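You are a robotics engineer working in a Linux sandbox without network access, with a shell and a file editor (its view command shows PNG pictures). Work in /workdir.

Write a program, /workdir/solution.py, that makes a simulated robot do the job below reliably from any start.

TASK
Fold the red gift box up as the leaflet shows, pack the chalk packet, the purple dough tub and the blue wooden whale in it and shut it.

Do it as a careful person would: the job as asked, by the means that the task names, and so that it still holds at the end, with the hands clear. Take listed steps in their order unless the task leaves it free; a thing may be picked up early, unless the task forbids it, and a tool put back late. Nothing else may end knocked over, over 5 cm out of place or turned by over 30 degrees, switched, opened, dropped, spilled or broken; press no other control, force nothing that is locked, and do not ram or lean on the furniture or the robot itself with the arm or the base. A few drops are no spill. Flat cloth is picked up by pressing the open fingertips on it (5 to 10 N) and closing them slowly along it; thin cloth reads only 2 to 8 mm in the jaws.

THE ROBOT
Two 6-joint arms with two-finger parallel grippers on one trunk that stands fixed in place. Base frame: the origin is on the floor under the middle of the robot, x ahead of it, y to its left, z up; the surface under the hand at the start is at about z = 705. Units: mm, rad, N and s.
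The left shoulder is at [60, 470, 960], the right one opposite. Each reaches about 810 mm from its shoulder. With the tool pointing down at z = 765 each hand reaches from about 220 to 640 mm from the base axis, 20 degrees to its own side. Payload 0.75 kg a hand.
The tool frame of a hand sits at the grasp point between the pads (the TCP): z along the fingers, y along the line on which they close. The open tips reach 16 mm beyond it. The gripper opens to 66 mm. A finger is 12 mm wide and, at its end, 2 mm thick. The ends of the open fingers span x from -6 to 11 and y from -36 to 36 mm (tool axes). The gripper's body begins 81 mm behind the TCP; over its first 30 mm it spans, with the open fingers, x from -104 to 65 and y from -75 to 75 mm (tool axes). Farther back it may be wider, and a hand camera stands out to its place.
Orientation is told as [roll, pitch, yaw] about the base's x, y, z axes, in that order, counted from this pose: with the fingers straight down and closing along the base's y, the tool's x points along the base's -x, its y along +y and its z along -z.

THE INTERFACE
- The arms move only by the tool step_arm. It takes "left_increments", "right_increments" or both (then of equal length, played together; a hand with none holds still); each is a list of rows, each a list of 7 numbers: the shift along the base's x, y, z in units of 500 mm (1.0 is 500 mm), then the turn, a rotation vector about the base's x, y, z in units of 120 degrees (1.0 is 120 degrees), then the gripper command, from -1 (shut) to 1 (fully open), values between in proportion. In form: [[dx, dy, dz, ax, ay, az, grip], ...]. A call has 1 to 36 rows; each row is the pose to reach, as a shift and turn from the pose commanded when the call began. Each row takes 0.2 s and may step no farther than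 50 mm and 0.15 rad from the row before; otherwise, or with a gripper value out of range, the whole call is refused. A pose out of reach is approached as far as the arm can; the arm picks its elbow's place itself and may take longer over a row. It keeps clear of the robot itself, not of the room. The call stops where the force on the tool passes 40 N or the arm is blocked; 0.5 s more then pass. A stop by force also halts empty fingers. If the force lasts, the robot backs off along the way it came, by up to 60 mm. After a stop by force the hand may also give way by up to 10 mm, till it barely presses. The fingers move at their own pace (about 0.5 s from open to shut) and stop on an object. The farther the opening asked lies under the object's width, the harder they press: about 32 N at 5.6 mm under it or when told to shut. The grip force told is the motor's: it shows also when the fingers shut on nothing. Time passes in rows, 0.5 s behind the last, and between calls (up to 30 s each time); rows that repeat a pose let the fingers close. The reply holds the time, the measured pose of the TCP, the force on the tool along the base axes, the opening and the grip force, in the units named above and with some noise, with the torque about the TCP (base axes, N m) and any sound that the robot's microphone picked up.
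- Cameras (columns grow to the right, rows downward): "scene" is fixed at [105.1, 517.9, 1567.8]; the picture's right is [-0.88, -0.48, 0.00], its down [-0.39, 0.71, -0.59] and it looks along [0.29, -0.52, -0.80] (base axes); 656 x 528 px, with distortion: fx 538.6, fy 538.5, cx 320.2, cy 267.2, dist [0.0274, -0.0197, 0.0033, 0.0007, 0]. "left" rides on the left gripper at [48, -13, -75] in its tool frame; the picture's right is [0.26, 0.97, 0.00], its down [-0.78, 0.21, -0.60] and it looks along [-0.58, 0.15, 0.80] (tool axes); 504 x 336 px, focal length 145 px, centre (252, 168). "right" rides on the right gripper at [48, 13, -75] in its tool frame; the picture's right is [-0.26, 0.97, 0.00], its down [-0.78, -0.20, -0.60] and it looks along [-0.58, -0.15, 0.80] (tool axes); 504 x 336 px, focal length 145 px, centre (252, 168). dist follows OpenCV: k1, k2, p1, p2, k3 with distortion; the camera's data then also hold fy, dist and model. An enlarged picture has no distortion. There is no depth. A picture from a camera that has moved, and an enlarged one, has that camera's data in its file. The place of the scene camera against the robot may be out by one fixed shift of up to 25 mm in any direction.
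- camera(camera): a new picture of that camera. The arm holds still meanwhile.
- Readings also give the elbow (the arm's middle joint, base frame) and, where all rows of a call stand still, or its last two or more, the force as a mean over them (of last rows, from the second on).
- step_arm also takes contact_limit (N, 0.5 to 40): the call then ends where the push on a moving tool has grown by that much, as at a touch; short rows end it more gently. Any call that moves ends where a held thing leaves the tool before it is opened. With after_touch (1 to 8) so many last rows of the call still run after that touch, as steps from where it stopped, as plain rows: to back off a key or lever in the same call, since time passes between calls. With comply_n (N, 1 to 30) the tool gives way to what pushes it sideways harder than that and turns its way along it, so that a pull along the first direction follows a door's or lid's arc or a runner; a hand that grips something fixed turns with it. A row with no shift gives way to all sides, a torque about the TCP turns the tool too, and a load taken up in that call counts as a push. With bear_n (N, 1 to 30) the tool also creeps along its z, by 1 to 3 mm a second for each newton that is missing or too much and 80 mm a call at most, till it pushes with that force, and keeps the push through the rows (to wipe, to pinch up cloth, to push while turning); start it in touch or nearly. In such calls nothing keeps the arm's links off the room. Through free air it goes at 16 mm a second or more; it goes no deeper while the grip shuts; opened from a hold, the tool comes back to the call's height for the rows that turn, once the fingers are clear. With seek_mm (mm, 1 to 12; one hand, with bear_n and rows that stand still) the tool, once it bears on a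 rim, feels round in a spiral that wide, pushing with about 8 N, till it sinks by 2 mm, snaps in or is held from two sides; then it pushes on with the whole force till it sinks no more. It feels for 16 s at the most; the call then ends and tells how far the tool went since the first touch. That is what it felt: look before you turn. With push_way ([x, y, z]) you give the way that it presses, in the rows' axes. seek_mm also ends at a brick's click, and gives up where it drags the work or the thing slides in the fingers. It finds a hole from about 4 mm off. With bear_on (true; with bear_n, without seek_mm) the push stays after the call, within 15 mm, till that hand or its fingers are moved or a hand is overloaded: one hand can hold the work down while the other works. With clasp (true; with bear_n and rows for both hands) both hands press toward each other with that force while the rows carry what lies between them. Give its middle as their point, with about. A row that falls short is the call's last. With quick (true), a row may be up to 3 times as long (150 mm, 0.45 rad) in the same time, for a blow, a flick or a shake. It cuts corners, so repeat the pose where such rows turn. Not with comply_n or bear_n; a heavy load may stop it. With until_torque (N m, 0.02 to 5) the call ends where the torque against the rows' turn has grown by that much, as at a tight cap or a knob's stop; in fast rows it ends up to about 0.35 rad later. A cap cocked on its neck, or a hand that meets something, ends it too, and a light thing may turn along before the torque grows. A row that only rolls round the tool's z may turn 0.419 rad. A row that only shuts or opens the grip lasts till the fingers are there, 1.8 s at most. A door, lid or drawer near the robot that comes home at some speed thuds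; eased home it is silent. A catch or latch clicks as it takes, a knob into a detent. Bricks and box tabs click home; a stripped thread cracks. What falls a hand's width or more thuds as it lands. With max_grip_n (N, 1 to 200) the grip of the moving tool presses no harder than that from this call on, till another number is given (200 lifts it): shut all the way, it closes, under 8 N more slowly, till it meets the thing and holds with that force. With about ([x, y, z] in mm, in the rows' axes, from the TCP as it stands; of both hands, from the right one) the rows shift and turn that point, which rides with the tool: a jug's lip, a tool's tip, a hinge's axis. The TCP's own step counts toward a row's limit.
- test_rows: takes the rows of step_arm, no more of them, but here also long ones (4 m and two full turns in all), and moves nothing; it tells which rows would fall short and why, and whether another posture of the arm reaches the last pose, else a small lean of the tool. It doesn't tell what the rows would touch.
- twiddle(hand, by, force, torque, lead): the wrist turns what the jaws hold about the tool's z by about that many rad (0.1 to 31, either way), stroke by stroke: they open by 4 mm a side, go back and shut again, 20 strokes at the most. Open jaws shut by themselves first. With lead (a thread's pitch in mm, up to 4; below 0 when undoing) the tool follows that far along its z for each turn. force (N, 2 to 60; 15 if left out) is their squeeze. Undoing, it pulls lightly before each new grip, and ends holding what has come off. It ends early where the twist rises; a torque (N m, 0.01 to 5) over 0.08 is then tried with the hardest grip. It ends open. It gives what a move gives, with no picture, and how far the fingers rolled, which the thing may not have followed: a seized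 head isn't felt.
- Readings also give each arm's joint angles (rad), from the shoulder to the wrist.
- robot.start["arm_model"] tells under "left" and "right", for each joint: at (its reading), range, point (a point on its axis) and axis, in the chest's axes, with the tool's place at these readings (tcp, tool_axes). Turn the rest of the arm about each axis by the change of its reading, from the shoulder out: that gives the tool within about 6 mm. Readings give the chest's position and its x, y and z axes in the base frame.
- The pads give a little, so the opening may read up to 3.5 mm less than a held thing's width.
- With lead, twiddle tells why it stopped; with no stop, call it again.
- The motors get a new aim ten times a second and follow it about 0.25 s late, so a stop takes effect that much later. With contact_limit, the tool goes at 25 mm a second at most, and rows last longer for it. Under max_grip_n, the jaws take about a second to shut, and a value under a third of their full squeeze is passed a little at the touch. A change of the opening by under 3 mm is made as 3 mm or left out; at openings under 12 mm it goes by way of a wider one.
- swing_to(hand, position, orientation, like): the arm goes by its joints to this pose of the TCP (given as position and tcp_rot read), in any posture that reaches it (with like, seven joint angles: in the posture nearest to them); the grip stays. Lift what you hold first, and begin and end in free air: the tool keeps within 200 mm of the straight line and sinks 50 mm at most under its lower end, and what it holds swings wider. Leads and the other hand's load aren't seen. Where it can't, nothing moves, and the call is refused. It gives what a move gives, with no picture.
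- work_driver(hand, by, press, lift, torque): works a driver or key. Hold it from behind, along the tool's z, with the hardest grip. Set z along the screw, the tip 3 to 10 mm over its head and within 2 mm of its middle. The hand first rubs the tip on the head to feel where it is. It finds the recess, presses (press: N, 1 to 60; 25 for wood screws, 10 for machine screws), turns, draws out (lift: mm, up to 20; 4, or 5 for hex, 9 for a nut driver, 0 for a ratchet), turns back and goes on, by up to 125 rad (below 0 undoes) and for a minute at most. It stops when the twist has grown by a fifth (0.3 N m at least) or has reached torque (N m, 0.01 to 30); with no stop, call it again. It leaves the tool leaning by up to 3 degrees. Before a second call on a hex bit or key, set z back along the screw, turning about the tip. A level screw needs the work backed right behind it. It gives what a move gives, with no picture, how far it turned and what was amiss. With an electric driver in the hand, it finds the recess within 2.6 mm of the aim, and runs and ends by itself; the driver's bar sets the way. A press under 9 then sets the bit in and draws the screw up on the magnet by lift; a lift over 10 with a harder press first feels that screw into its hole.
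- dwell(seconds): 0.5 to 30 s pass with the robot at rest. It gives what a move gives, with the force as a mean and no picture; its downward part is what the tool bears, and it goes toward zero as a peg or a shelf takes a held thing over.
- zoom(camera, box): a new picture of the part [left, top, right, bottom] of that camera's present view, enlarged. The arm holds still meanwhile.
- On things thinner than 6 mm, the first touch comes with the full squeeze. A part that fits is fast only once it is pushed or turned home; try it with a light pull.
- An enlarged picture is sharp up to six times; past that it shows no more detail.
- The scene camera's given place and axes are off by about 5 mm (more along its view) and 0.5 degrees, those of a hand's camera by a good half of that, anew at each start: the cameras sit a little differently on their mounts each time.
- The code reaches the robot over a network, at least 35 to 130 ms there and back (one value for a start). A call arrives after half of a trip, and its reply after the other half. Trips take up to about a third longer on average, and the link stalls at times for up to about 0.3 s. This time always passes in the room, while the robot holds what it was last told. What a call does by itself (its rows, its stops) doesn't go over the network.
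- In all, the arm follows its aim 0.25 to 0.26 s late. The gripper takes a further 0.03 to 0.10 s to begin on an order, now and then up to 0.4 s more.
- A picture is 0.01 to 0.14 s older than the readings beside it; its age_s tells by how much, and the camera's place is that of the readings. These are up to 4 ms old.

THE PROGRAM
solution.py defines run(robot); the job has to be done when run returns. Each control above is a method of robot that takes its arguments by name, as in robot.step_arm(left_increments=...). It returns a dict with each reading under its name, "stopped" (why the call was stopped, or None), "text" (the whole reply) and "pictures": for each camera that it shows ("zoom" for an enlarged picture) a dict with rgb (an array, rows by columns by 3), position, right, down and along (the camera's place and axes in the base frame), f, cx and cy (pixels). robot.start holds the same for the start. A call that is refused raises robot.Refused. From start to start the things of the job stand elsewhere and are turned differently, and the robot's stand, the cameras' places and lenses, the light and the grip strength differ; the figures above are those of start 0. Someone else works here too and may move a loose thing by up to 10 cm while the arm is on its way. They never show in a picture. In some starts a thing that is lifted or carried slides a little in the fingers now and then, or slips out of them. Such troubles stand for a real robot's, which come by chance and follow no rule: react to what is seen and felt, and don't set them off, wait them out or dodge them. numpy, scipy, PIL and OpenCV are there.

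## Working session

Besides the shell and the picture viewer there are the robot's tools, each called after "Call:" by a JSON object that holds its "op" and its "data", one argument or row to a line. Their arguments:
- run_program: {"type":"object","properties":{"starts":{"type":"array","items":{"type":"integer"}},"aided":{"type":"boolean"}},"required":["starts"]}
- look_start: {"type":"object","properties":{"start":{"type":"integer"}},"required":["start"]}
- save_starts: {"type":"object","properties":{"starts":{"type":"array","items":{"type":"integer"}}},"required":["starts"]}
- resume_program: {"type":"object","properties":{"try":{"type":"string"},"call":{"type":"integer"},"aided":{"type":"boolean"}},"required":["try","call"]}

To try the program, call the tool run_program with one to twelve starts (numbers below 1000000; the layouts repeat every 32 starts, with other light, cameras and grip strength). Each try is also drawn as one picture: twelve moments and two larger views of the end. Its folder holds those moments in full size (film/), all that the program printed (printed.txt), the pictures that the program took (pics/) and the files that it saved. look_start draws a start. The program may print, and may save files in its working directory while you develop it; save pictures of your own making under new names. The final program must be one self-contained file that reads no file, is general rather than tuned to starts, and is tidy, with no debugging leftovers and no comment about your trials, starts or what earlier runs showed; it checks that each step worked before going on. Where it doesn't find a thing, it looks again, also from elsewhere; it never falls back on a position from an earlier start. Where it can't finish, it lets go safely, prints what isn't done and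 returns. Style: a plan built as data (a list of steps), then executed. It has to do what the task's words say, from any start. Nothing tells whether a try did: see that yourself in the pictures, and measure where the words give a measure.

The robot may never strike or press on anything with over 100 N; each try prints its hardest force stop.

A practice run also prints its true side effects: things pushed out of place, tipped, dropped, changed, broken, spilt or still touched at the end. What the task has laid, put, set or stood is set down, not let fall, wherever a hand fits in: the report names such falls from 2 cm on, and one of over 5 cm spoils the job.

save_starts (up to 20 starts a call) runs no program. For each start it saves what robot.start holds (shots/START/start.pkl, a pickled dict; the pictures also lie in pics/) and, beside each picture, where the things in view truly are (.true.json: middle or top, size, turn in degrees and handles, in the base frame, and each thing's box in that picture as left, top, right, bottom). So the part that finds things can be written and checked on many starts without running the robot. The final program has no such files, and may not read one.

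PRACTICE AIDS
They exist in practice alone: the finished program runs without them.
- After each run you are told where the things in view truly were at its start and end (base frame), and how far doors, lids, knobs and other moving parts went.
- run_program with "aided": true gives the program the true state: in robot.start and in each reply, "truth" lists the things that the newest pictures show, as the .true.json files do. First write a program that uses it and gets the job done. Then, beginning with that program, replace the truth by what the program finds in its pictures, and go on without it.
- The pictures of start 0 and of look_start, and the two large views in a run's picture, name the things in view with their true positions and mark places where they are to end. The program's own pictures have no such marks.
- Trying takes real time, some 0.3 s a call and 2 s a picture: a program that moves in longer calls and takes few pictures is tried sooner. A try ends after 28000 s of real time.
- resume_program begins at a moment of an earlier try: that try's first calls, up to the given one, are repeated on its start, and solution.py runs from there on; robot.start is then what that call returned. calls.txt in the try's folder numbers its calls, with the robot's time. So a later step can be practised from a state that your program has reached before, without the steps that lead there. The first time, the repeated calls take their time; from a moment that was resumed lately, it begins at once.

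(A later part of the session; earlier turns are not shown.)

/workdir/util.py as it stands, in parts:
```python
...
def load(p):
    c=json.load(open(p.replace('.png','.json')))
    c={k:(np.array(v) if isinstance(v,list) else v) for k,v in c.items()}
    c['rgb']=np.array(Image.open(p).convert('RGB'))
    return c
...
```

```bash
cd /workdir && ls && cat lib1.py && cat last.sh && cat e5.py
```

```text
e1.py
e2.py
e3.py
e4.py
e5.py
e6.py
fit0.py
fit1.py
kin.py
last.sh
lib0.py
lib1.py
mont.py
pics
runs
shots
solution.py
start0
t.py
tab.py
util.py
v
import math, pickle, sys, os
import numpy as np, cv2
from scipy.spatial.transform import Rotation as Rot
from scipy.optimize import least_squares
from scipy.ndimage import map_coordinates
np.set_printoptions(precision=1,suppress=True,linewidth=200)
_LOG=[]
def log(*a):
    if not _LOG: _LOG.append(open('log.txt','w'))
    print(*a,file=_LOG[0],flush=True)
DOWN=np.diag([-1.,1.,-1.]); J=[0,1,3,4,5,6]; Z=np.array([0,0,1.]); TIP=16.
def rot(a,t):
    x,y,z=a;K=np.array([[0,-z,y],[z,0,-x],[-y,x,0]]);return np.eye(3)+math.sin(t)*K+(1-math.cos(t))*K@K
def rv(v):
    t=np.linalg.norm(v); return np.eye(3) if t<1e-12 else rot(np.asarray(v)/t,t)
def logr(R): return Rot.from_matrix(R).as_rotvec()
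def unit(v): v=np.asarray(v,float); return v/np.linalg.norm(v)
def rx(d): return rot((1,0,0),math.radians(d))
def ry(d): return rot((0,1,0),math.radians(d))
def rz(d): return rot((0,0,1),math.radians(d))
def rpy2R(r): return Rot.from_euler('xyz',r).as_matrix()@DOWN
def R2rpy(R): return [float(v) for v in Rot.from_matrix(R@DOWN).as_euler('xyz')]
def tool(yaw,lean_dir=0,lean=0):
    a=math.radians(lean_dir)
    return rot((-math.sin(a),math.cos(a),0),math.radians(lean))@rz(yaw)@DOWN
def proj(c,P):
    d=np.asarray(P,float)-c['position']
    z=np.maximum(d@c['along'],1.); x=d@c['right']/z; y=d@c['down']/z
    if 'dist' in c:
        k1,k2,p1,p2,k3=c['dist']; r2=np.minimum(x*x+y*y,2); g=1+k1*r2+k2*r2*r2+k3*r2**3
        x,y=x*g+2*p1*x*y+p2*(r2+2*x*x),y*g+p1*(r2+2*y*y)+2*p2*x*y
    return np.stack([c['cx']+c['f']*x,c['cy']+c.get('fy',c['f'])*y],-1)
FR0=np.array([[0,0,4,0],[0,0,8,5],[0,0,6,5],[0,0,3,0],[0,0,4,0],[0,0,5,0]])/1000;FRS=np.array([2,12,3,4])/1000
class Arm:
    def __init__(s,start,h):
        m=start['arm_model'][h];o=np.array([0,0,960.]);s.name=h
        s.at=np.array(m['at'])[J];s.pt=np.array(m['point'])[J]+o;s.ax=np.array([unit(m['axis'][j]) for j in J]);s.range=np.array(m['range'])[J]
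        s.tcp=np.array(m['tcp'])+o;s.R=Rot.from_matrix(np.array(m['tool_axes']).T).as_matrix()
        s.cal=np.zeros(12);s.side=np.zeros(6);s.seen=[];s.fric=FR0.copy()
    def load(s,q):
        p,R,P,A=s.fk(q,True);M=[((P[1]+P[2])/2,1.2,1),((P[2]+P[4])/2,1.2,3),(p-120*R[:,2]-10*R[:,0],1.2,5)]
        return np.array([sum(m*A[j]@np.cross(c-P[j],-Z) for c,m,k in M if j<=k) for j in range(6)])/1000
    def feats(s,q,side):
        g=s.load(q);return np.stack([np.ones(6),g,side,side*np.abs(g)],1)
    def lag(s,q,side): return np.sum(s.feats(q,side)*s.fric,1)
    def learn(s,q,side,err,ok):
        s.seen=s.seen[-59:]+[(s.feats(q,side),err,ok)]
        w=0.93**np.arange(len(s.seen))[::-1]
        for j in range(6):
            F=np.array([o[0][j] for o in s.seen]);e=np.array([o[1][j] for o in s.seen])-F@FR0[j];W=w*np.array([o[2][j] for o in s.seen])/0.0015**2
            s.fric[j]=FR0[j]+np.linalg.solve(F.T@(F*W[:,None])+np.diag(1/FRS**2),F.T@(W*e))
    def fk(s,q,full=False):
        R=np.eye(3);t=np.zeros(3);P=[];A=[]
        for p,a,d in zip(s.pt,s.ax,np.asarray(q)-s.at):
            P.append(R@p+t);A.append(R@a);S=rot(a,d);t=t+R@(p-S@p);R=R@S
        return (R@s.tcp+t,R@s.R,np.array(P),np.array(A)) if full else (R@s.tcp+t,R@s.R)
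    def ik(s,p,R,q):
        q=np.array(q,float)
        for _ in range(40):
            a,S,P,A=s.fk(q,True);e=np.r_[p-a,200*logr(R@S.T)]
            if np.abs(e).max()<0.01: break
            Jm=np.r_[np.cross(A,a-P).T,200*A.T];d=np.linalg.solve(Jm.T@Jm+4*np.eye(6),Jm.T@e)
            q+=d/max(1,np.abs(d).max()/0.3)
        return q,np.linalg.norm(e)
    def camera(s,pic,cal=None):
        cal=s.cal if cal is None else cal
        p,R=s.fk(pic['q']);a,S=s.fk(pic['q']+cal[:6]);c=dict(pic)
        c['position']=a+S@(R.T@(pic['position']-p)+cal[6:9]);M=S@rv(cal[9:])@R.T
        for k in('right','down','along'): c[k]=M@pic[k]
        return c
half=[(0,-185),(33,-185),(35,-188),(65,-188),(67,-185),(86,-185),(89,-134.5),(89,-129),(93.5,-129),(95,-133.5),(131,-133.5),(141,-114),(141,-74.5),(143,-74.5),(143,74.5),(141,74.5),(141,113),(131,132.5),(95,132.5),(91.5,129),(87.5,129),(87.5,135),(100,142),(112,153),(130,182),(130,248),(87.5,264),(87.5,271.5),(82,271.5),(70.5,314),(0,314)]
OUT=np.array(half+[(-x,y) for x,y in half[::-1]][1:-1],float)
def samples(step=4):
    P=[];N=[]
    for a,b in zip(OUT,np.roll(OUT,-1,0)):
        L=np.linalg.norm(b-a)
        if L<20: continue
        t=(b-a)/L
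        for s in np.arange(3,L-3,step): P.append(a+t*s);N.append([t[1],-t[0]])
    return np.array(P),np.array(N)
def truepose(truth):
    b=truth['box'];c=np.array(b['centre'])
    M={'back wall':(0,76.6),'front wall':(0,-76.6),'right side':(91.5,0),'left side':(-91.5,0)}
    F={'lid':(0,127.6),'lid flap':(0,270.7),'right lid wing':(87,199.3),'left lid wing':(-87,199.3)}
    if all(abs(truth[k]['now'])<2 for k in('lid','back wall') if k in truth): M.update(F)
    A=[(0,0)];B=[c[:2]]
    for k,v in M.items():
        if k in truth: A+=[v];B+=[truth[k]['pivot'][:2]]
    A=np.array(A)@[1,1j];B=np.array(B)@[1,1j]
    r=np.sum((B-B.mean())*np.conj(A-A.mean()))+5000*np.exp(1j*np.radians(b['yaw']));r/=abs(r);t=B.mean()-r*A.mean()
    return np.array([t.real,t.imag,705]),rz(np.degrees(np.angle(r)))
def edges(d,T,R,rng,th=3):
    P,N=samples();im=d['rgb'].astype('f4');D=im[...,0]-1.25*im[...,1];G=im[...,1]
    W=np.c_[P,np.full(len(P),float(th))]@R.T+T;Nw=np.c_[N,0*N[:,0]]@R.T
    W[:,2]-=th*(np.sum((d['position']-W)*Nw,1)>0)
    Tw=np.cross([0,0,1],Nw)
    p=proj(d,W);t=proj(d,W+Tw)-p;n=np.c_[t[:,1],-t[:,0]];n/=np.linalg.norm(n,axis=1)[:,None]+1e-9
    n*=np.sign(np.sum(n*(proj(d,W+Nw)-p),1))[:,None]
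    s=np.arange(-rng-2,rng+2.01,.25);q=p[:,None]+n[:,None]*s[None,:,None]-0.5
    f=lambda I:map_coordinates(I,[q[...,1],q[...,0]],order=1,cval=np.nan)
    v=f(D);g=f(G)
    sc=np.nan_to_num((v[:,:-16]-v[:,16:])*(v[:,16:]<0.3*v[:,:-16])*(g[:,16:]>1.3*g[:,:-16])*(v[:,:-16]>g[:,:-16]*0.5))
    gr=np.nan_to_num(v[:,6:-10]-v[:,10:-6])*(sc>15)
    k=gr.argmax(1);i=np.arange(len(k));ok=(gr[i,k]>5)&((W-d['position'])@d['along']>20)
    w=np.arange(17);seg=v[i[:,None],k[:,None]+w];off=s[k]+0.25*(np.sum((seg-seg[:,-1:])/(seg[:,:1]-seg[:,-1:]+1e-6),1)-0.5)
    ok&=np.isfinite(off)
    return W[ok],(p+n*off[:,None])[ok],n[ok]
SD=np.r_[np.radians([1.5,1,1,2,2,2]),3,3,3,np.radians([.3,.3,.3])]
def calibrate(arm,pics,T,R):
    x=arm.cal/SD
    for rng in (24,16,10,6,4,3,3):
        E=[edges(arm.camera(p,x*SD),T,R,rng) for p in pics]
        f=lambda x:np.concatenate([np.sum((proj(arm.camera(p,x*SD),W)-e)*n,1) for p,(W,e,n) in zip(pics,E)]+[x*0.5])
        r=least_squares(f,x,loss='cauchy',f_scale=max(1,rng/8),max_nfev=8);x=r.x
    arm.cal=x*SD
    log('cal',arm.name,np.degrees(arm.cal[:6]),arm.cal[6:9],np.degrees(arm.cal[9:]),[len(e[0]) for e in E],np.median(np.abs(r.fun)).round(2))
class Bot:
    def __init__(s,robot):
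        s.r=robot; s.last=robot.start; s.truth={}; s.calls=0; s.hist=[]
        s.arm={h:Arm(robot.start,h) for h in('left','right')}
        s.cmd={h:list(s.read(h)) for h in s.arm}
        s.goal={h:list(s.read(h)) for h in s.arm}
        s.grip={h:s.last[h+'_finger_gap'] for h in s.arm}
        s.note(robot.start)
    def __getstate__(s): return {k:v for k,v in s.__dict__.items() if k not in('r','hist')}
    def save(s,tag):
        d=s.__getstate__();d['arm']={h:a.__dict__ for h,a in s.arm.items()};d['last']={k:v for k,v in s.last.items() if k!='pictures'}
        os.makedirs('st',exist_ok=True);pickle.dump(d,open(f'st/{s.calls}.pkl','wb'))
    @staticmethod
    def load(robot,f):
        s=Bot.__new__(Bot);s.__dict__=pickle.load(open('/workdir/runs/'+f+'.pkl','rb'));s.r=robot;s.hist=[]
        for h,d in s.arm.items(): a=Arm.__new__(Arm);a.__dict__=d;s.arm[h]=a
        return s
    def note(s,r):
        if r.get('truth'): s.fresh=set()
        for t in r.get('truth',[]) or []:
            k=t['name'].replace('red gift box','').strip() or 'box';s.truth[k]=t;s.fresh.add(k)
    def call(s,name,**kw):
        r=getattr(s.r,name)(**kw);s.calls+=1;s.note(r)
        if 'left_position' in r:
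            s.last=r
            keys=set(r)
            extra=[l for l in r['text'].split('\n') if l.split(':')[0] not in keys or 'sound' in l]
            if extra or r['stopped']: log('  call',s.calls,name,r['stopped'],extra)
        return r
    def read(s,h): return np.array(s.last[h+'_position']),rpy2R(s.last[h+'_tcp_rot'])
    def q(s,h): return s.arm[h].ik(*s.read(h),np.array(s.last[h+'_joint angles'])[J])[0]
    def pose(s,h): return s.arm[h].fk(s.q(h)+s.arm[h].cal[:6])
    def tip(s,h): p,R=s.pose(h); return p+TIP*R[:,2]
    def swing(s,h,p,R,like=None):
        a=s.arm[h];q,e=a.ik(p,R,s.q(h) if like is None else like);c=a.fk(q-a.cal[:6])
        r=s.call('swing_to',hand=h,position=[float(v) for v in c[0]],orientation=R2rpy(c[1]),like=[float(v) for v in np.insert(q,2,0)])
        s.cmd[h]=list(c);s.goal[h]=[np.array(p,float),R];return r
    def path(s,h,pts,speed=30,turn=0.09):
        p,R=s.goal[h]; g=s.grip[h]; out=[]
        for w in pts:
            q=p if w[0] is None else np.asarray(w[0],float); S=R if len(w)<2 or w[1] is None else w[1]
            g2=g if len(w)<3 or w[2] is None else w[2]
            d=logr(S@R.T); n=max(1,math.ceil(np.linalg.norm(q-p)/speed),math.ceil(np.linalg.norm(d)/turn))
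            for i in range(1,n+1): out.append((p+(q-p)*i/n,rv(d*i/n)@R,g+(g2-g)*i/n))
            p,R,g=q,S,g2
        return out
    def rows(s,h,path):
        a=s.arm[h];q=s.q(h)+a.cal[:6];out=[];side=a.side
        for p,R,g in path:
            q2,e=a.ik(p,R,q);dq=q2-q;q=q2;side=np.clip(side+dq/0.001,-1,1)
            if e>1: log('  IK short',h,p,round(e,1))
            qc=q-a.cal[:6]+a.lag(q,side)
            out.append((*a.fk(qc),g,qc,side,dq))
        return out
    def play(s,paths,free=False,**kw):
        n=max(len(p) for p in paths.values())
        goals={h:p+[p[-1]]*(n-len(p)) for h,p in paths.items()}
        paths={h:s.rows(h,p) for h,p in goals.items()}
        P={h:[] for h in paths};G={h:[] for h in paths}
        for i in range(n):
            pre={h:(p[i-1][:2] if i else s.cmd[h]) for h,p in paths.items()}
            k=max(1,max(math.ceil(max(np.linalg.norm(p[i][0]-pre[h][0])/47,np.linalg.norm(logr(p[i][1]@pre[h][1].T))/0.143)) for h,p in paths.items()))
            for h,p in paths.items():
                (a,A),(b,B)=pre[h],p[i][:2]
                P[h]+=[(a+(b-a)*t/k,rv(logr(B@A.T)*t/k)@A,*p[i][2:]) for t in range(1,k+1)];G[h]+=[goals[h][i]]*k
        paths,goals=P,G;n=len(P[h])
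        i=0
        while i<n:
            j=min(n,i+36)
            for h,p in paths.items():
                for k in range(i,j):
                    if np.linalg.norm(logr(p[k][1]@s.cmd[h][1].T))>2.0: j=k;break
            a={}
            for h,p in paths.items():
                p0,R0=s.cmd[h]
                a[h+'_increments']=[[*map(float,(q-p0)/500),*map(float,logr(S@R0.T)/math.radians(120)),float(np.clip(g/33-1,-1,1))] for q,S,g,*_ in p[i:j]]
            r=s.call('step_arm',**a,**kw)
            for h,p in paths.items():
                s.cmd[h]=list(p[j-1][:2]); s.grip[h]=p[j-1][2]; s.goal[h]=list(goals[h][j-1][:2])
                s.arm[h].side=p[j-1][4]
                if free and not r['stopped']: s.arm[h].learn(s.q(h),p[j-1][4],p[j-1][3]-s.q(h),np.abs(p[j-1][5])>0.004)
                s.hist.append((h,s.cmd[h],s.read(h),s.last[h+'_joint angles'],s.last[h+'_ft_force'],s.last[h+'_wrist_torque']))
            for h in paths:
                d=np.linalg.norm(s.read(h)[0]-s.cmd[h][0])
                if d>30: log('  SHORT',h,round(d),s.last[h+'_joint angles'],paths[h][j-1][3])
            if r['stopped']:
                for h in paths: s.cmd[h]=list(s.read(h)); s.goal[h]=list(s.pose(h))
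                s.save('');return r
            i=j
        s.save('')
        return r
    def go(s,h,*pts,speed=30,turn=0.09,**kw): return s.play({h:s.path(h,pts,speed,turn)},**kw)
    def fly(s,h,*pts,**kw):
        P=s.path(h,pts);n=len(P)
        if n>1:
            (a,A,_),(b,B,g)=P[-2:];P[-1:]=[(a+(b-a)*t,rv(logr(B@A.T)*t)@A,g) for t in(.6,.85,1)]
        return s.play({h:P},free=True,**kw)
    def show(s,h,tag=''):
        p,R=s.pose(h); c=s.goal[h]
        log(tag,h,'#%d'%s.calls,'tip',s.tip(h),'err',p-c[0],np.degrees(logr(R@c[1].T)),'F',s.last[h+'_ft_force'],'gap',s.last[h+'_finger_gap'],s.last[h+'_gripper_force'])
    def pic(s,cam,box=None):
        r=s.call('camera',camera=cam) if box is None else s.call('zoom',camera=cam,box=[int(b) for b in box])
        p=r['pictures'][cam if box is None else 'zoom']
        if cam!='scene': p['q']=s.q(cam)
        return p
    def zoom_at(s,P,size=110):
        u,v=proj(s.scene,P);return s.pic('scene',[max(0,u-size*.62),max(0,v-size/2),min(656,u+size*.62),min(528,v+size/2)])
    def angles(s): return ' '.join('%s=%.0f'%(''.join(w[0] for w in k.split()),t['now']) for k,t in sorted(s.truth.items()) if 'now' in t and k in s.fresh and abs(t['now'])>0.9),s.truth['box']['centre'],s.truth['box']['yaw'],s.truth['box']['tilt']
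def setup(b,hands=('left',)):
    b.scene={k:v for k,v in b.last['pictures']['scene'].items() if k!='rgb'}
    b.swing('right',np.array([330,-350,1000.]),DOWN)
    b.swing('left',np.array([b.truth['box']['centre'][0],b.truth['box']['centre'][1],900.]),DOWN)
    b.pic('left');b.pic('scene')
    T,R=truepose(b.truth);pics=[]
    for dx,dy,z,yaw,ld,l in [(0,0,190,0,0,0),(-30,40,130,60,90,20),(40,40,140,100,0,10),(30,-40,120,20,180,20),(0,-20,130,-50,100,30),(-40,40,150,-90,-60,10),(-30,0,110,-20,0,10)]:
        b.fly('left',(T+[dx,dy,z],tool(yaw,ld,l)));pics.append(b.pic('left'))
    calibrate(b.arm['left'],pics,T,R);b.goal['left']=list(b.pose('left'));
    b.T,b.R=T,R
    b.save('cal')

class Fold:
    "plane across a crease: e outward, z up; origin on the table under the crease"
    def __init__(s,O,e,flip=1): s.O=np.array(O,float);s.e=unit(e);s.flip=flip
    def pt(s,e,z,c=0): return s.O+e*s.e+z*Z+c*np.cross(Z,s.e)
    def R(s,phi):
        a=math.radians(phi);y=(s.e*math.cos(a)+Z*math.sin(a))*s.flip;z=s.e*math.sin(a)-Z*math.cos(a)
        return np.stack([np.cross(y,z),y,z],1)
    def inner(s,e,z,phi,gap,c=0):
        R=s.R(phi);return (s.pt(e,z,c)+R[:,1]*s.flip*gap/2-TIP*R[:,2],R,gap)
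    def outer(s,e,z,phi,gap,c=0):
        R=s.R(phi);return (s.pt(e,z,c)-R[:,1]*s.flip*gap/2-TIP*R[:,2],R,gap)
    def held(s,th,r,gap,c=0,h=1.5):
        a=math.radians(th);return (s.pt((r+TIP)*math.cos(a),h+(r+TIP)*math.sin(a),c),s.R(th-90),gap)
    def local(s,p): d=p-s.O;return np.array([d@s.e,d[2],d@np.cross(Z,s.e)])
    def state(s,b,h):
        p,R=b.pose(h);g=b.last[h+'_finger_gap'];t=p+TIP*R[:,2];y=R[:,1]*s.flip
        return 'A',s.local(t-y*g/2),'B',s.local(t+y*g/2)[:2],'phi %.1f'%math.degrees(math.asin(y[2])),'gap',g,b.last[h+'_gripper_force'],'F',b.last[h+'_ft_force']
#!/bin/bash
R=$(ls -d /workdir/runs/* | tail -1); cat $R/log.txt | sed 's/  */ /g; s/\[ /[/g; s/ \]/]/g; s/\.0,/,/g; s/\.0\]/]/g' | cut -c1-${1:-260}; echo $R; ls $R/pics/*.png | tail -${2:-16} | xargs -n1 basename | sed 's/.png//' | tr '\n' ' '
def run(robot):
    b=Bot(robot); setup(b); h='left'
    T,R=b.T,b.R
    f=Fold(T+R@[91.5,0,0],R[:,0],1)
    def st(tag): log(tag,b.calls,*f.state(b,h),b.last[h+'_wrist_torque'],*b.angles())
    def sync(): b.cmd[h]=list(b.read(h));b.goal[h]=list(b.pose(h))
    for e in (62,-20):
        b.fly(h,f.inner(e,40,0,0));b.fly(h,f.inner(e,12,0,0))
        r=b.go(h,f.inner(e,-3,0,0),speed=0.7,contact_limit=5);st('touch')
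        b.fly(h,f.inner(e,30,0,0))
    b.fly(h,f.inner(-10,30,-2.6,66));b.fly(h,f.inner(-10,9,-2.6,66));b.pic(h);st('above')
    B=dict(bear_n=12,push_way=[0,0,-1])
    r=b.go(h,f.inner(-10,5,-2.6,66),f.inner(-10,5,-2.6,66),f.inner(-10,5,-2.6,66),**B);st('bear');log([k for k in r if not k.startswith(('left_','right_'))])
    r=b.go(h,(None,),**B);st('bear')
    r=b.go(h,f.inner(-6,5,-2.6,56),f.inner(-6,5,-2.6,56),**B);st('close')
    r=b.go(h,f.inner(-4,5,45,50),turn=.04,**B);st('lift')
    r=b.go(h,f.inner(-4,5,45,66),f.inner(-4,5,45,66),**B);st('open')
    r=b.go(h,f.inner(-4,5,-2,66),**B);st('back')
    for g in (50,36,20):
        r=b.go(h,f.inner(-2,5,-2,g-8),f.inner(-2,5,-2,g-8),max_grip_n=6,**B);st('close')
        r=b.go(h,f.inner(-2,5,40,g-8),turn=.05,**B);st('lift')
        r=b.go(h,f.inner(-2,5,40,60),f.inner(-2,5,40,60),**B);st('open')
        r=b.go(h,f.inner(-2,5,-2,60),**B);st('back')
```

```bash
cd /workdir && ls runs | tail -30 && ls v | tail -40 && cat tab.py && python3 tab.py
```

```text
003_start2
004_start0
004_start1
005_start7
006_start14
007_start1
008_start1
009_start1
010_start1
011_start18
012_start21
a.png
b.png
f0.png
f1.png
f10.png
f11.png
f12.png
f13.png
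f14.png
f15.png
f16.png
f17.png
f18.png
f19.png
f2.png
f3.png
f4.png
f5.png
f6.png
f7.png
f8.png
f9.png
m0.png
m1.png
import json,pickle,glob,numpy as np
for s in range(32):
    T={}
    for c in ('scene','left','right'):
        try: j=json.load(open(f'shots/{s}/pics/000_{c}.true.json'))
        except Exception as e: continue
        for t in j['things']: T.setdefault(t['name'],t)
    d=pickle.load(open(f'shots/{s}/start.pkl','rb'))
    b=T['red gift box']
    g=lambda n:(T[n]['centre'][:2],T[n].get('yaw')) if n in T else None
    print(s,b['centre'],b['size'],b['yaw'],'tray',g('tray of presents'),'ch',g('chalk packet'),'tub',g('purple dough tub'),'wh',g('blue wooden whale'))
    print('    cam',d['pictures']['scene']['position'],d['pictures']['scene']['f'],'L',d['left_position'],'R',d['right_position'],'chest',d['chest position'],d['arm_model']['left']['point'][1],d['arm_model']['right']['point'][1])
print(sorted(T))
0 [416.0, 193.0, 706.0] [183.0, 153.0, 3.0] 176.0 tray ([390.0, -270.0], -90.0) ch ([476.0, -270.0], -85.0) tub ([390.0, -280.0], -90.0) wh ([307.0, -265.0], -98.0)
    cam [ 105.1  517.9 1567.8] 538.6 L [399.1, 119.6, 954.5] R [397.4, -235.4, 1027.7] chest [-0.2, 0.0, 959.9] [60.0, 470.0, 0.0] [60.0, -470.0, 0.0]
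1 [394.0, 283.0, 706.0] [183.0, 153.0, 3.0] 177.0 tray ([385.0, -172.0], -96.0) ch ([470.0, -182.0], -91.0) tub ([384.0, -182.0], -96.0) wh ([303.0, -158.0], -104.0)
    cam [ 165.3 -116.6 1724.3] 444.9 L [362.2, 206.9, 1011.2] R [346.2, -65.8, 981.9] chest [0.1, -0.1, 959.9] [60.0, 470.0, 0.0] [60.0, -470.0, 0.0]
2 [489.0, 360.0, 706.0] [183.0, 153.0, 3.0] 161.0 tray ([487.0, -94.0], -97.0) ch ([572.0, -105.0], -92.0) tub ([486.0, -104.0], -97.0) wh ([405.0, -79.0], -105.0)
    cam [ 229.1  268.  1739.2] 593.8 L [357.7, 215.0, 999.8] R [344.9, -70.4, 985.4] chest [0.0, -0.1, 960.0] [60.0, 470.0, 0.0] [60.0, -470.0, 0.0]
3 [451.0, 280.0, 706.0] [183.0, 153.0, 3.0] 149.0 tray ([440.0, -172.0], -98.0) ch ([526.0, -184.0], -93.0) tub ([439.0, -181.0], -98.0) wh ([359.0, -154.0], -106.0)
    cam [  96.6  512.4 2015.9] 711.7 L [324.5, 139.3, 994.3] R [333.4, -114.6, 1031.8] chest [0.2, 0.0, 960.1] [60.0, 470.0, 0.0] [60.0, -470.0, 0.0]
4 [451.0, 312.0, 706.0] [183.0, 153.0, 3.0] -17.0 tray ([510.0, -127.0], -91.0) ch ([596.0, -128.0], -86.0) tub ([510.0, -137.0], -91.0) wh ([427.0, -120.0], -99.0)
    cam [ 162.4  612.4 2028.7] 673.4 L [374.8, 184.3, 1002.5] R [335.2, -109.2, 1019.2] chest [0.1, 0.0, 960.0] [60.0, 470.0, 0.0] [60.0, -470.0, 0.0]
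5 [451.0, 171.0, 706.0] [183.0, 153.0, 3.0] -174.0 tray ([387.0, -254.0], -91.0) ch ([473.0, -256.0], -86.0) tub ([387.0, -264.0], -91.0) wh ([304.0, -248.0], -99.0)
    cam [ 195.6   18.  1747.4] 553.9 L [344.0, 75.2, 1023.9] R [369.5, -191.6, 935.7] chest [0.1, 0.0, 959.9] [60.0, 470.0, 0.0] [60.0, -470.0, 0.0]
6 [481.0, 361.0, 706.0] [183.0, 153.0, 3.0] -170.0 tray ([485.0, -77.0], -99.0) ch ([570.0, -90.0], -94.0) tub ([483.0, -87.0], -99.0) wh ([403.0, -59.0], -107.0)
    cam [ 114.    68.6 2062.2] 711.7 L [446.1, 314.1, 975.8] R [401.8, -108.1, 945.2] chest [-0.0, -0.1, 960.1] [60.0, 470.0, 0.0] [60.0, -470.0, 0.0]
7 [395.0, 219.0, 706.0] [183.0, 153.0, 3.0] 160.0 tray ([382.0, -218.0], -99.0) ch ([467.0, -232.0], -94.0) tub ([381.0, -228.0], -99.0) wh ([301.0, -200.0], -107.0)
    cam [ 204.6   91.5 1733.8] 546.4 L [331.0, 122.4, 1040.4] R [385.0, -158.9, 952.8] chest [0.1, -0.1, 959.9] [60.0, 470.0, 0.0] [60.0, -470.0, 0.0]
8 [410.0, 224.0, 706.0] [183.0, 153.0, 3.0] -16.0 tray ([438.0, -101.0], -91.0) ch ([524.0, -102.0], -86.0) tub ([438.0, -111.0], -91.0) wh ([355.0, -95.0], -99.0)
    cam [ 212.3  267.4 1735.2] 563.4 L [450.1, 240.9, 945.9] R [347.1, -59.5, 987.7] chest [0.1, 0.2, 959.9] [60.0, 470.0, 0.0] [60.0, -470.0, 0.0]
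9 [371.0, 198.0, 706.0] [183.0, 153.0, 3.0] 179.0 tray ([390.0, -278.0], -90.0) ch ([476.0, -278.0], -85.0) tub ([390.0, -288.0], -90.0) wh ([307.0, -273.0], -98.0)
    cam [ 156.1  772.6 1362.8] 619.1 L [325.2, 137.1, 992.9] R [315.0, -157.3, 1028.8] chest [0.1, -0.1, 960.2] [60.0, 470.0, 0.0] [60.0, -470.0, 0.0]
10 [314.0, 355.0, 706.0] [183.0, 153.0, 3.0] -158.0 tray ([327.0, -48.0], 98.0) ch ([242.0, -60.0], 103.0) tub ([326.0, -38.0], 98.0) wh ([411.0, -42.0], 90.0)
    cam [  84.1  183.9 1717.1] 653.9 L [400.7, 446.8, 1033.4] R [287.8, 13.2, 947.1] chest [-0.2, -0.0, 960.0] [60.0, 470.0, 0.0] [60.0, -470.0, 0.0]
11 [391.0, 165.0, 706.0] [183.0, 153.0, 3.0] 178.0 tray ([433.0, -272.0], -92.0) ch ([519.0, -275.0], -87.0) tub ([432.0, -282.0], -92.0) wh ([350.0, -264.0], -100.0)
    cam [-161.7 -445.5 1403.8] 676.6 L [345.9, 66.9, 1015.1] R [446.9, -278.0, 940.7] chest [0.3, 0.1, 960.0] [60.0, 470.0, 0.0] [60.0, -470.0, 0.0]
12 [436.0, 268.0, 706.0] [183.0, 153.0, 3.0] -7.0 tray ([487.0, -120.0], 107.0) ch ([405.0, -145.0], 112.0) tub ([484.0, -110.0], 107.0) wh ([568.0, -100.0], 99.0)
    cam [-228.1 -454.8 1695.1] 711.7 L [368.9, 194.1, 983.4] R [383.2, -162.6, 973.0] chest [0.2, -0.0, 960.1] [60.0, 470.0, 0.0] [60.0, -470.0, 0.0]
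13 [520.0, 326.0, 706.0] [183.0, 153.0, 3.0] 168.0 tray ([532.0, -121.0], -93.0) ch ([618.0, -125.0], -88.0) tub ([531.0, -131.0], -93.0) wh ([449.0, -111.0], -101.0)
    cam [ 243.8  410.9 1680.4] 518.7 L [372.3, 250.8, 981.7] R [348.5, -50.1, 991.1] chest [0.1, -0.1, 959.9] [60.0, 470.0, 0.0] [60.0, -470.0, 0.0]
14 [320.0, 302.0, 706.0] [183.0, 153.0, 3.0] -171.0 tray ([338.0, -125.0], -84.0) ch ([424.0, -116.0], -79.0) tub ([339.0, -135.0], -84.0) wh ([255.0, -128.0], -92.0)
    cam [-101.9 -113.3 1999.2] 673.2 L [346.5, 317.0, 987.2] R [350.0, -37.4, 969.3] chest [-0.2, 0.1, 960.0] [60.0, 470.0, 0.0] [60.0, -470.0, 0.0]
15 [504.0, 239.0, 706.0] [183.0, 153.0, 3.0] 153.0 tray ([488.0, -162.0], -82.0) ch ([573.0, -151.0], -77.0) tub ([489.0, -172.0], -82.0) wh ([405.0, -168.0], -90.0)
    cam [ 339.5  -95.6 1718.8] 416.9 L [320.4, 148.3, 1028.7] R [342.3, -82.5, 970.0] chest [-0.0, 0.1, 960.0] [60.0, 470.0, 0.0] [60.0, -470.0, 0.0]
16 [382.0, 343.0, 706.0] [183.0, 153.0, 3.0] 172.0 tray ([403.0, -136.0], -95.0) ch ([489.0, -144.0], -90.0) tub ([402.0, -146.0], -95.0) wh ([321.0, -124.0], -103.0)
    cam [ 121.2  100.1 1743.8] 609.3 L [353.3, 325.9, 980.3] R [284.2, -44.0, 910.8] chest [0.1, 0.1, 960.2] [60.0, 470.0, 0.0] [60.0, -470.0, 0.0]
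17 [443.0, 235.0, 706.0] [183.0, 153.0, 3.0] 165.0 tray ([490.0, -170.0], -90.0) ch ([576.0, -170.0], -85.0) tub ([490.0, -180.0], -90.0) wh ([407.0, -165.0], -98.0)
    cam [ 118.7  417.9 2054.8] 711.7 L [327.0, 132.1, 984.5] R [339.8, -92.5, 1016.8] chest [0.1, 0.2, 960.0] [60.0, 470.0, 0.0] [60.0, -470.0, 0.0]
18 [308.0, 161.0, 706.0] [183.0, 153.0, 3.0] -148.0 tray ([320.0, -281.0], -108.0) ch ([402.0, -308.0], -103.0) tub ([317.0, -291.0], -108.0) wh ([242.0, -250.0], -116.0)
    cam [-131.3 -279.  2023.7] 700.6 L [342.9, 81.3, 965.4] R [345.9, -276.7, 982.2] chest [-0.1, 0.0, 959.9] [60.0, 470.0, 0.0] [60.0, -470.0, 0.0]
19 [471.0, 308.0, 706.0] [183.0, 153.0, 3.0] 158.0 tray ([440.0, -114.0], -91.0) ch ([526.0, -116.0], -86.0) tub ([440.0, -124.0], -91.0) wh ([357.0, -108.0], -99.0)
    cam [ 246.7  399.1 1704.1] 519.8 L [348.7, 229.2, 1003.0] R [335.0, -110.2, 1027.3] chest [0.0, 0.0, 960.0] [60.0, 470.0, 0.0] [60.0, -470.0, 0.0]
20 [357.0, 278.0, 706.0] [183.0, 153.0, 3.0] 28.0 tray ([390.0, -120.0], -90.0) ch ([476.0, -120.0], -85.0) tub ([390.0, -130.0], -90.0) wh ([307.0, -115.0], -98.0)
    cam [  64.2   86.2 1711.1] 572.1 L [489.0, 319.3, 939.3] R [284.4, -40.8, 911.7] chest [-0.1, -0.1, 960.0] [60.0, 470.0, 0.0] [60.0, -470.0, 0.0]
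21 [464.0, 389.0, 706.0] [183.0, 153.0, 3.0] 176.0 tray ([483.0, -108.0], -86.0) ch ([569.0, -102.0], -81.0) tub ([484.0, -118.0], -86.0) wh ([400.0, -109.0], -94.0)
    cam [ 131.7  882.8 1371.9] 583.2 L [416.7, 229.1, 1000.3] R [402.4, -103.3, 935.7] chest [-0.0, -0.0, 960.0] [60.0, 470.0, 0.0] [60.0, -470.0, 0.0]
22 [469.0, 274.0, 706.0] [183.0, 153.0, 3.0] 5.0 tray ([455.0, -124.0], -154.0) ch ([493.0, -201.0], -149.0) tub ([446.0, -128.0], -154.0) wh ([422.0, -47.0], -162.0)
    cam [ 273.8  912.3 1349.2] 535.8 L [362.3, 206.6, 1040.5] R [279.5, -70.0, 1021.2] chest [0.0, -0.0, 960.1] [60.0, 470.0, 0.0] [60.0, -470.0, 0.0]
23 [340.0, 249.0, 706.0] [183.0, 153.0, 3.0] 6.0 tray ([384.0, -85.0], -89.0) ch ([470.0, -84.0], -84.0) tub ([384.0, -95.0], -89.0) wh ([301.0, -81.0], -97.0)
    cam [ 188.5   24.1 1697.7] 426.7 L [347.4, 230.7, 1039.7] R [394.4, -131.0, 960.1] chest [-0.0, 0.1, 959.9] [60.0, 470.0, 0.0] [60.0, -470.0, 0.0]
24 [343.0, 344.0, 706.0] [183.0, 153.0, 3.0] -177.0 tray ([382.0, -64.0], -95.0) ch ([468.0, -71.0], -90.0) tub ([382.0, -74.0], -95.0) wh ([300.0, -51.0], -103.0)
    cam [-302.7 1035.6 2151.9] 711.7 L [437.7, 312.3, 993.0] R [284.7, -38.7, 911.7] chest [0.1, -0.2, 960.1] [60.0, 470.0, 0.0] [60.0, -470.0, 0.0]
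25 [456.0, 179.0, 706.0] [183.0, 153.0, 3.0] -180.0 tray ([403.0, -233.0], -95.0) ch ([489.0, -240.0], -90.0) tub ([402.0, -243.0], -95.0) wh ([320.0, -221.0], -103.0)
    cam [ 276.6   14.7 1754.6] 578.0 L [395.6, 129.1, 950.6] R [355.1, -218.6, 1003.1] chest [0.1, 0.1, 960.0] [60.0, 470.0, 0.0] [60.0, -470.0, 0.0]
26 [367.0, 186.0, 706.0] [183.0, 153.0, 3.0] 141.0 tray ([390.0, -220.0], -90.0) ch ([476.0, -220.0], -85.0) tub ([390.0, -230.0], -90.0) wh ([307.0, -215.0], -98.0)
    cam [ -33.6  254.3 2020.3] 711.7 L [338.2, 97.7, 1022.8] R [346.6, -232.0, 967.9] chest [-0.0, -0.1, 959.8] [60.0, 470.0, 0.0] [60.0, -470.0, 0.0]
27 [463.0, 394.0, 706.0] [183.0, 153.0, 3.0] -179.0 tray ([436.0, -94.0], -99.0) ch ([521.0, -107.0], -94.0) tub ([435.0, -104.0], -99.0) wh ([355.0, -77.0], -107.0)
    cam [ 192.1  335.3 1713.7] 539.5 L [395.9, 258.9, 956.9] R [342.5, -82.4, 981.5] chest [0.1, 0.1, 960.1] [60.0, 470.0, 0.0] [60.0, -470.0, 0.0]
28 [315.0, 407.0, 706.0] [183.0, 153.0, 3.0] -150.0 tray ([339.0, -64.0], -92.0) ch ([425.0, -67.0], -87.0) tub ([338.0, -74.0], -92.0) wh ([256.0, -56.0], -100.0)
    cam [ 123.2   40.7 1703.8] 431.5 L [329.1, 374.5, 1019.5] R [353.7, 2.0, 968.8] chest [0.1, -0.0, 960.1] [60.0, 470.0, 0.0] [60.0, -470.0, 0.0]
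29 [504.0, 307.0, 706.0] [183.0, 153.0, 3.0] -6.0 tray ([414.0, -169.0], -72.0) ch ([495.0, -142.0], -67.0) tub ([417.0, -179.0], -72.0) wh ([333.0, -190.0], -80.0)
    cam [ 241.7  337.6 1760.4] 527.1 L [397.0, 228.7, 980.2] R [345.5, -67.1, 982.9] chest [-0.1, -0.0, 960.0] [60.0, 470.0, 0.0] [60.0, -470.0, 0.0]
30 [366.0, 238.0, 706.0] [183.0, 153.0, 3.0] 145.0 tray ([389.0, -179.0], -88.0) ch ([475.0, -177.0], -83.0) tub ([389.0, -189.0], -88.0) wh ([306.0, -177.0], -96.0)
    cam [-140.1  105.1 2005.4] 711.7 L [399.4, 206.7, 958.1] R [380.3, -170.3, 995.7] chest [0.0, 0.1, 960.1] [60.0, 470.0, 0.0] [60.0, -470.0, 0.0]
31 [483.0, 209.0, 706.0] [183.0, 153.0, 3.0] 161.0 tray None ch ([576.0, -220.0], -85.0) tub ([490.0, -230.0], -90.0) wh ([407.0, -215.0], -98.0)
    cam [ 193.6 -173.3 1664.5] 464.9 L [379.5, 172.6, 967.9] R [321.8, -144.3, 1010.2] chest [-0.1, 0.0, 960.0] [60.0, 470.0, 0.0] [60.0, -470.0, 0.0]
['blue wooden whale', 'chalk packet', 'purple dough tub', 'red gift box', 'red gift box back wall', 'red gift box front wall', 'red gift box inside', 'red gift box left back ear', 'red gift box left side', 'red gift box lid', 'red gift box lid flap', 'red gift box right back ear', 'red gift box right front ear', 'red gift box right lid wing', 'red gift box right side', 'red gift box wall top']
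```

View /workdir/start0/pics/000_scene.png

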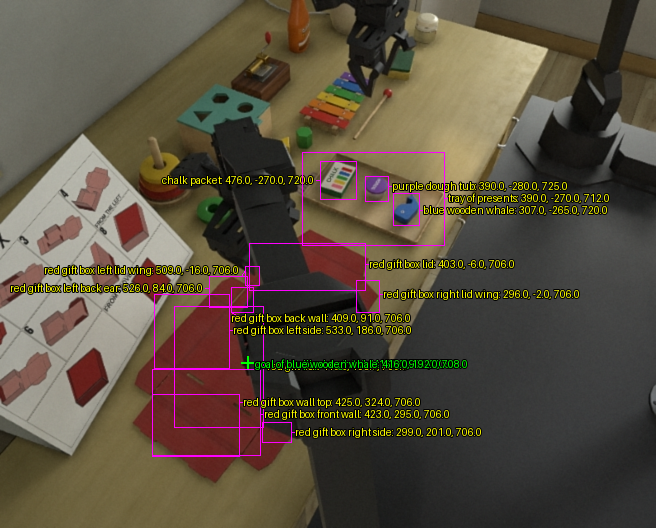

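```bash
cd /workdir && python3 - <<'E'
import json
j=json.load(open('shots/21/pics/000_scene.true.json'))
for t in j['things']: print(json.dumps(t))
E
cat e6.py; cat mont.py; cat util.py
```

```text
{"name": "red gift box", "centre": [464.0, 389.0, 706.0], "size": [183.0, 153.0, 3.0], "yaw": 176.0, "tilt": 0, "foot_top_z": [705.0, 708.0], "box": [211, 301, 369, 417]}
{"name": "chalk packet", "centre": [569.0, -102.0, 720.0], "size": [85.0, 50.0, 20.0], "yaw": -81.0, "tilt": 0, "foot_top_z": [710.0, 730.0], "box": [356, 165, 391, 197]}
{"name": "red gift box inside", "top": [464.0, 388.0, 708.0], "size": [156.0, 116.0], "yaw": 176.0}
{"name": "purple dough tub", "centre": [484.0, -118.0, 725.0], "size": [49.0, 49.0, 30.0], "yaw": -86.0, "tilt": 0, "foot_top_z": [710.0, 740.0], "box": [402, 174, 426, 197]}
{"name": "blue wooden whale", "centre": [400.0, -109.0, 720.0], "size": [71.0, 38.0, 20.0], "yaw": -94.0, "tilt": 0, "foot_top_z": [710.0, 730.0], "box": [435, 188, 462, 216]}
{"name": "tray of presents", "centre": [483.0, -108.0, 712.0], "size": [160.0, 270.0, 14.0], "yaw": -86.0, "tilt": 0, "foot_top_z": [705.0, 719.0], "box": [338, 161, 485, 232]}
{"name": "red gift box lid", "centre": [451.0, 191.0, 706.0], "moves": "turns", "axis": [-1.0, 0.07, 0.0], "pivot": [456.0, 262.0, 706.0], "now": 0.0, "shut_open": [90.0, 0.0], "box": [294, 243, 424, 327]}
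{"name": "red gift box right lid wing", "centre": [344.0, 195.0, 706.0], "handles": [[328.0, 184.0, 706.0]], "moves": "turns", "axis": [0.07, 1.0, 0.0], "pivot": [364.0, 196.0, 706.0], "now": 0.0, "shut_open": [90.0, 0.0], "box": [384, 280, 440, 327]}
{"name": "red gift box back wall", "centre": [457.0, 287.0, 706.0], "moves": "turns", "axis": [-1.0, 0.07, 0.0], "pivot": [459.0, 313.0, 706.0], "now": -0.0, "shut_open": [90.0, 0.0], "box": [274, 284, 385, 347]}
{"name": "red gift box lid flap", "centre": [444.0, 98.0, 706.0], "handles": [[443.0, 84.0, 706.0]], "moves": "turns", "axis": [-1.0, 0.07, 0.0], "pivot": [446.0, 119.0, 706.0], "now": 0.0, "shut_open": [90.0, 0.0], "box": [342, 235, 425, 276]}
{"name": "red gift box right back ear", "centre": [341.0, 296.0, 706.0], "handles": [[343.0, 274.0, 706.0]], "moves": "turns", "axis": [-1.0, 0.07, 0.0], "pivot": [342.0, 324.0, 706.0], "now": 0.0, "shut_open": [90.0, 0.0], "box": [369, 326, 407, 362]}
{"name": "red gift box left lid wing", "centre": [557.0, 180.0, 706.0], "handles": [[571.0, 167.0, 706.0]], "moves": "turns", "axis": [-0.07, -1.0, 0.0], "pivot": [538.0, 185.0, 706.0], "now": 0.0, "shut_open": [90.0, 0.0], "box": [291, 242, 337, 284]}
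{"name": "red gift box left back ear", "centre": [574.0, 280.0, 706.0], "handles": [[562.0, 259.0, 706.0]], "moves": "turns", "axis": [-1.0, 0.07, 0.0], "pivot": [577.0, 308.0, 706.0], "now": 0.0, "shut_open": [90.0, 0.0], "box": [250, 275, 292, 302]}
{"name": "red gift box right side", "centre": [348.0, 397.0, 706.0], "moves": "turns", "axis": [0.07, 1.0, 0.0], "pivot": [373.0, 396.0, 706.0], "now": 0.0, "shut_open": [90.0, 0.0], "box": [312, 349, 397, 434]}
{"name": "middle birch drawer", "centre": [481.0, -178.0, 591.0], "handles": [[300.0, -178.0, 610.0]], "moves": "slides", "axis": [-1.0, 0.0, 0.0], "now": 0.0, "shut_open": [0.0, 304.0], "box": [444, 198, 511, 316]}
{"name": "blue cylinder block", "centre": [708.0, -93.0, 724.0], "size": [34.0, 34.0, 38.0], "yaw": -73.0, "tilt": 0, "foot_top_z": [705.0, 743.0], "box": [308, 153, 323, 175]}
def run(robot):
    b=Bot(robot); h='left'
    b.swing('right',np.array([330,-350,1000.]),DOWN)
    b.swing('left',np.array([400,250,850.]),DOWN)
    def test(pts):
        p0,R0=b.cmd[h]
        r=robot.test_rows(left_increments=[[*map(float,(q-p0)/500),*map(float,logr(S@R0.T)/math.radians(120)),1] for q,S in pts])
        return r
    first=True
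    for yaw in (0,87):
      for y in (0,150,290,400,470):
        out=[]
        for x in (200,220,240,260,280,300):
            r=test([(np.array([x,y,850.]),tool(yaw)),(np.array([x,y,721.]),tool(yaw))])
            if first: log(r);first=False
            t=r['text'];out.append(t[:150] if x in(200,) else t[:40])
        log(yaw,y,out)
    b.swing('left',np.array([200,620,1000.]),DOWN)
    b.pic('scene')
import sys
from PIL import Image, ImageDraw
def mont(out,files,cols=2,scale=1.0,gain=1.0):
    ims=[Image.open(f).convert('RGB') for f in files]
    W=int(max(i.width for i in ims)*scale);H=int(max(i.height for i in ims)*scale)
    rows=(len(ims)+cols-1)//cols
    m=Image.new('RGB',(W*cols,H*rows))
    for k,(i,f) in enumerate(zip(ims,files)):
        i=i.resize((int(i.width*scale),int(i.height*scale)),Image.LANCZOS).point(lambda v:min(255,int(255*(v/255)**(1/gain))))
        ImageDraw.Draw(i).text((3,3),f.split('/')[-1],fill=(255,255,0))
        m.paste(i,((k%cols)*W,(k//cols)*H))
    m.save(out)
if __name__=='__main__':
    mont(sys.argv[1],sys.argv[5:],int(sys.argv[2]),float(sys.argv[3]),float(sys.argv[4]))
import json,numpy as np,cv2
from PIL import Image
def load(p):
    c=json.load(open(p.replace('.png','.json')))
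    c={k:(np.array(v) if isinstance(v,list) else v) for k,v in c.items()}
    c['rgb']=np.array(Image.open(p).convert('RGB'))
    return c
def proj(c,P):
    d=np.asarray(P,float)-c['position']
    z=d@c['along']; x=d@c['right']/z; y=d@c['down']/z
    if 'dist' in c:
        k1,k2,p1,p2,k3=c['dist']; r2=x*x+y*y; g=1+k1*r2+k2*r2*r2+k3*r2**3
        x,y=x*g+2*p1*x*y+p2*(r2+2*x*x),y*g+p1*(r2+2*y*y)+2*p2*x*y
    return np.stack([c['cx']+c['f']*x,c['cy']+c.get('fy',c['f'])*y],-1)
```

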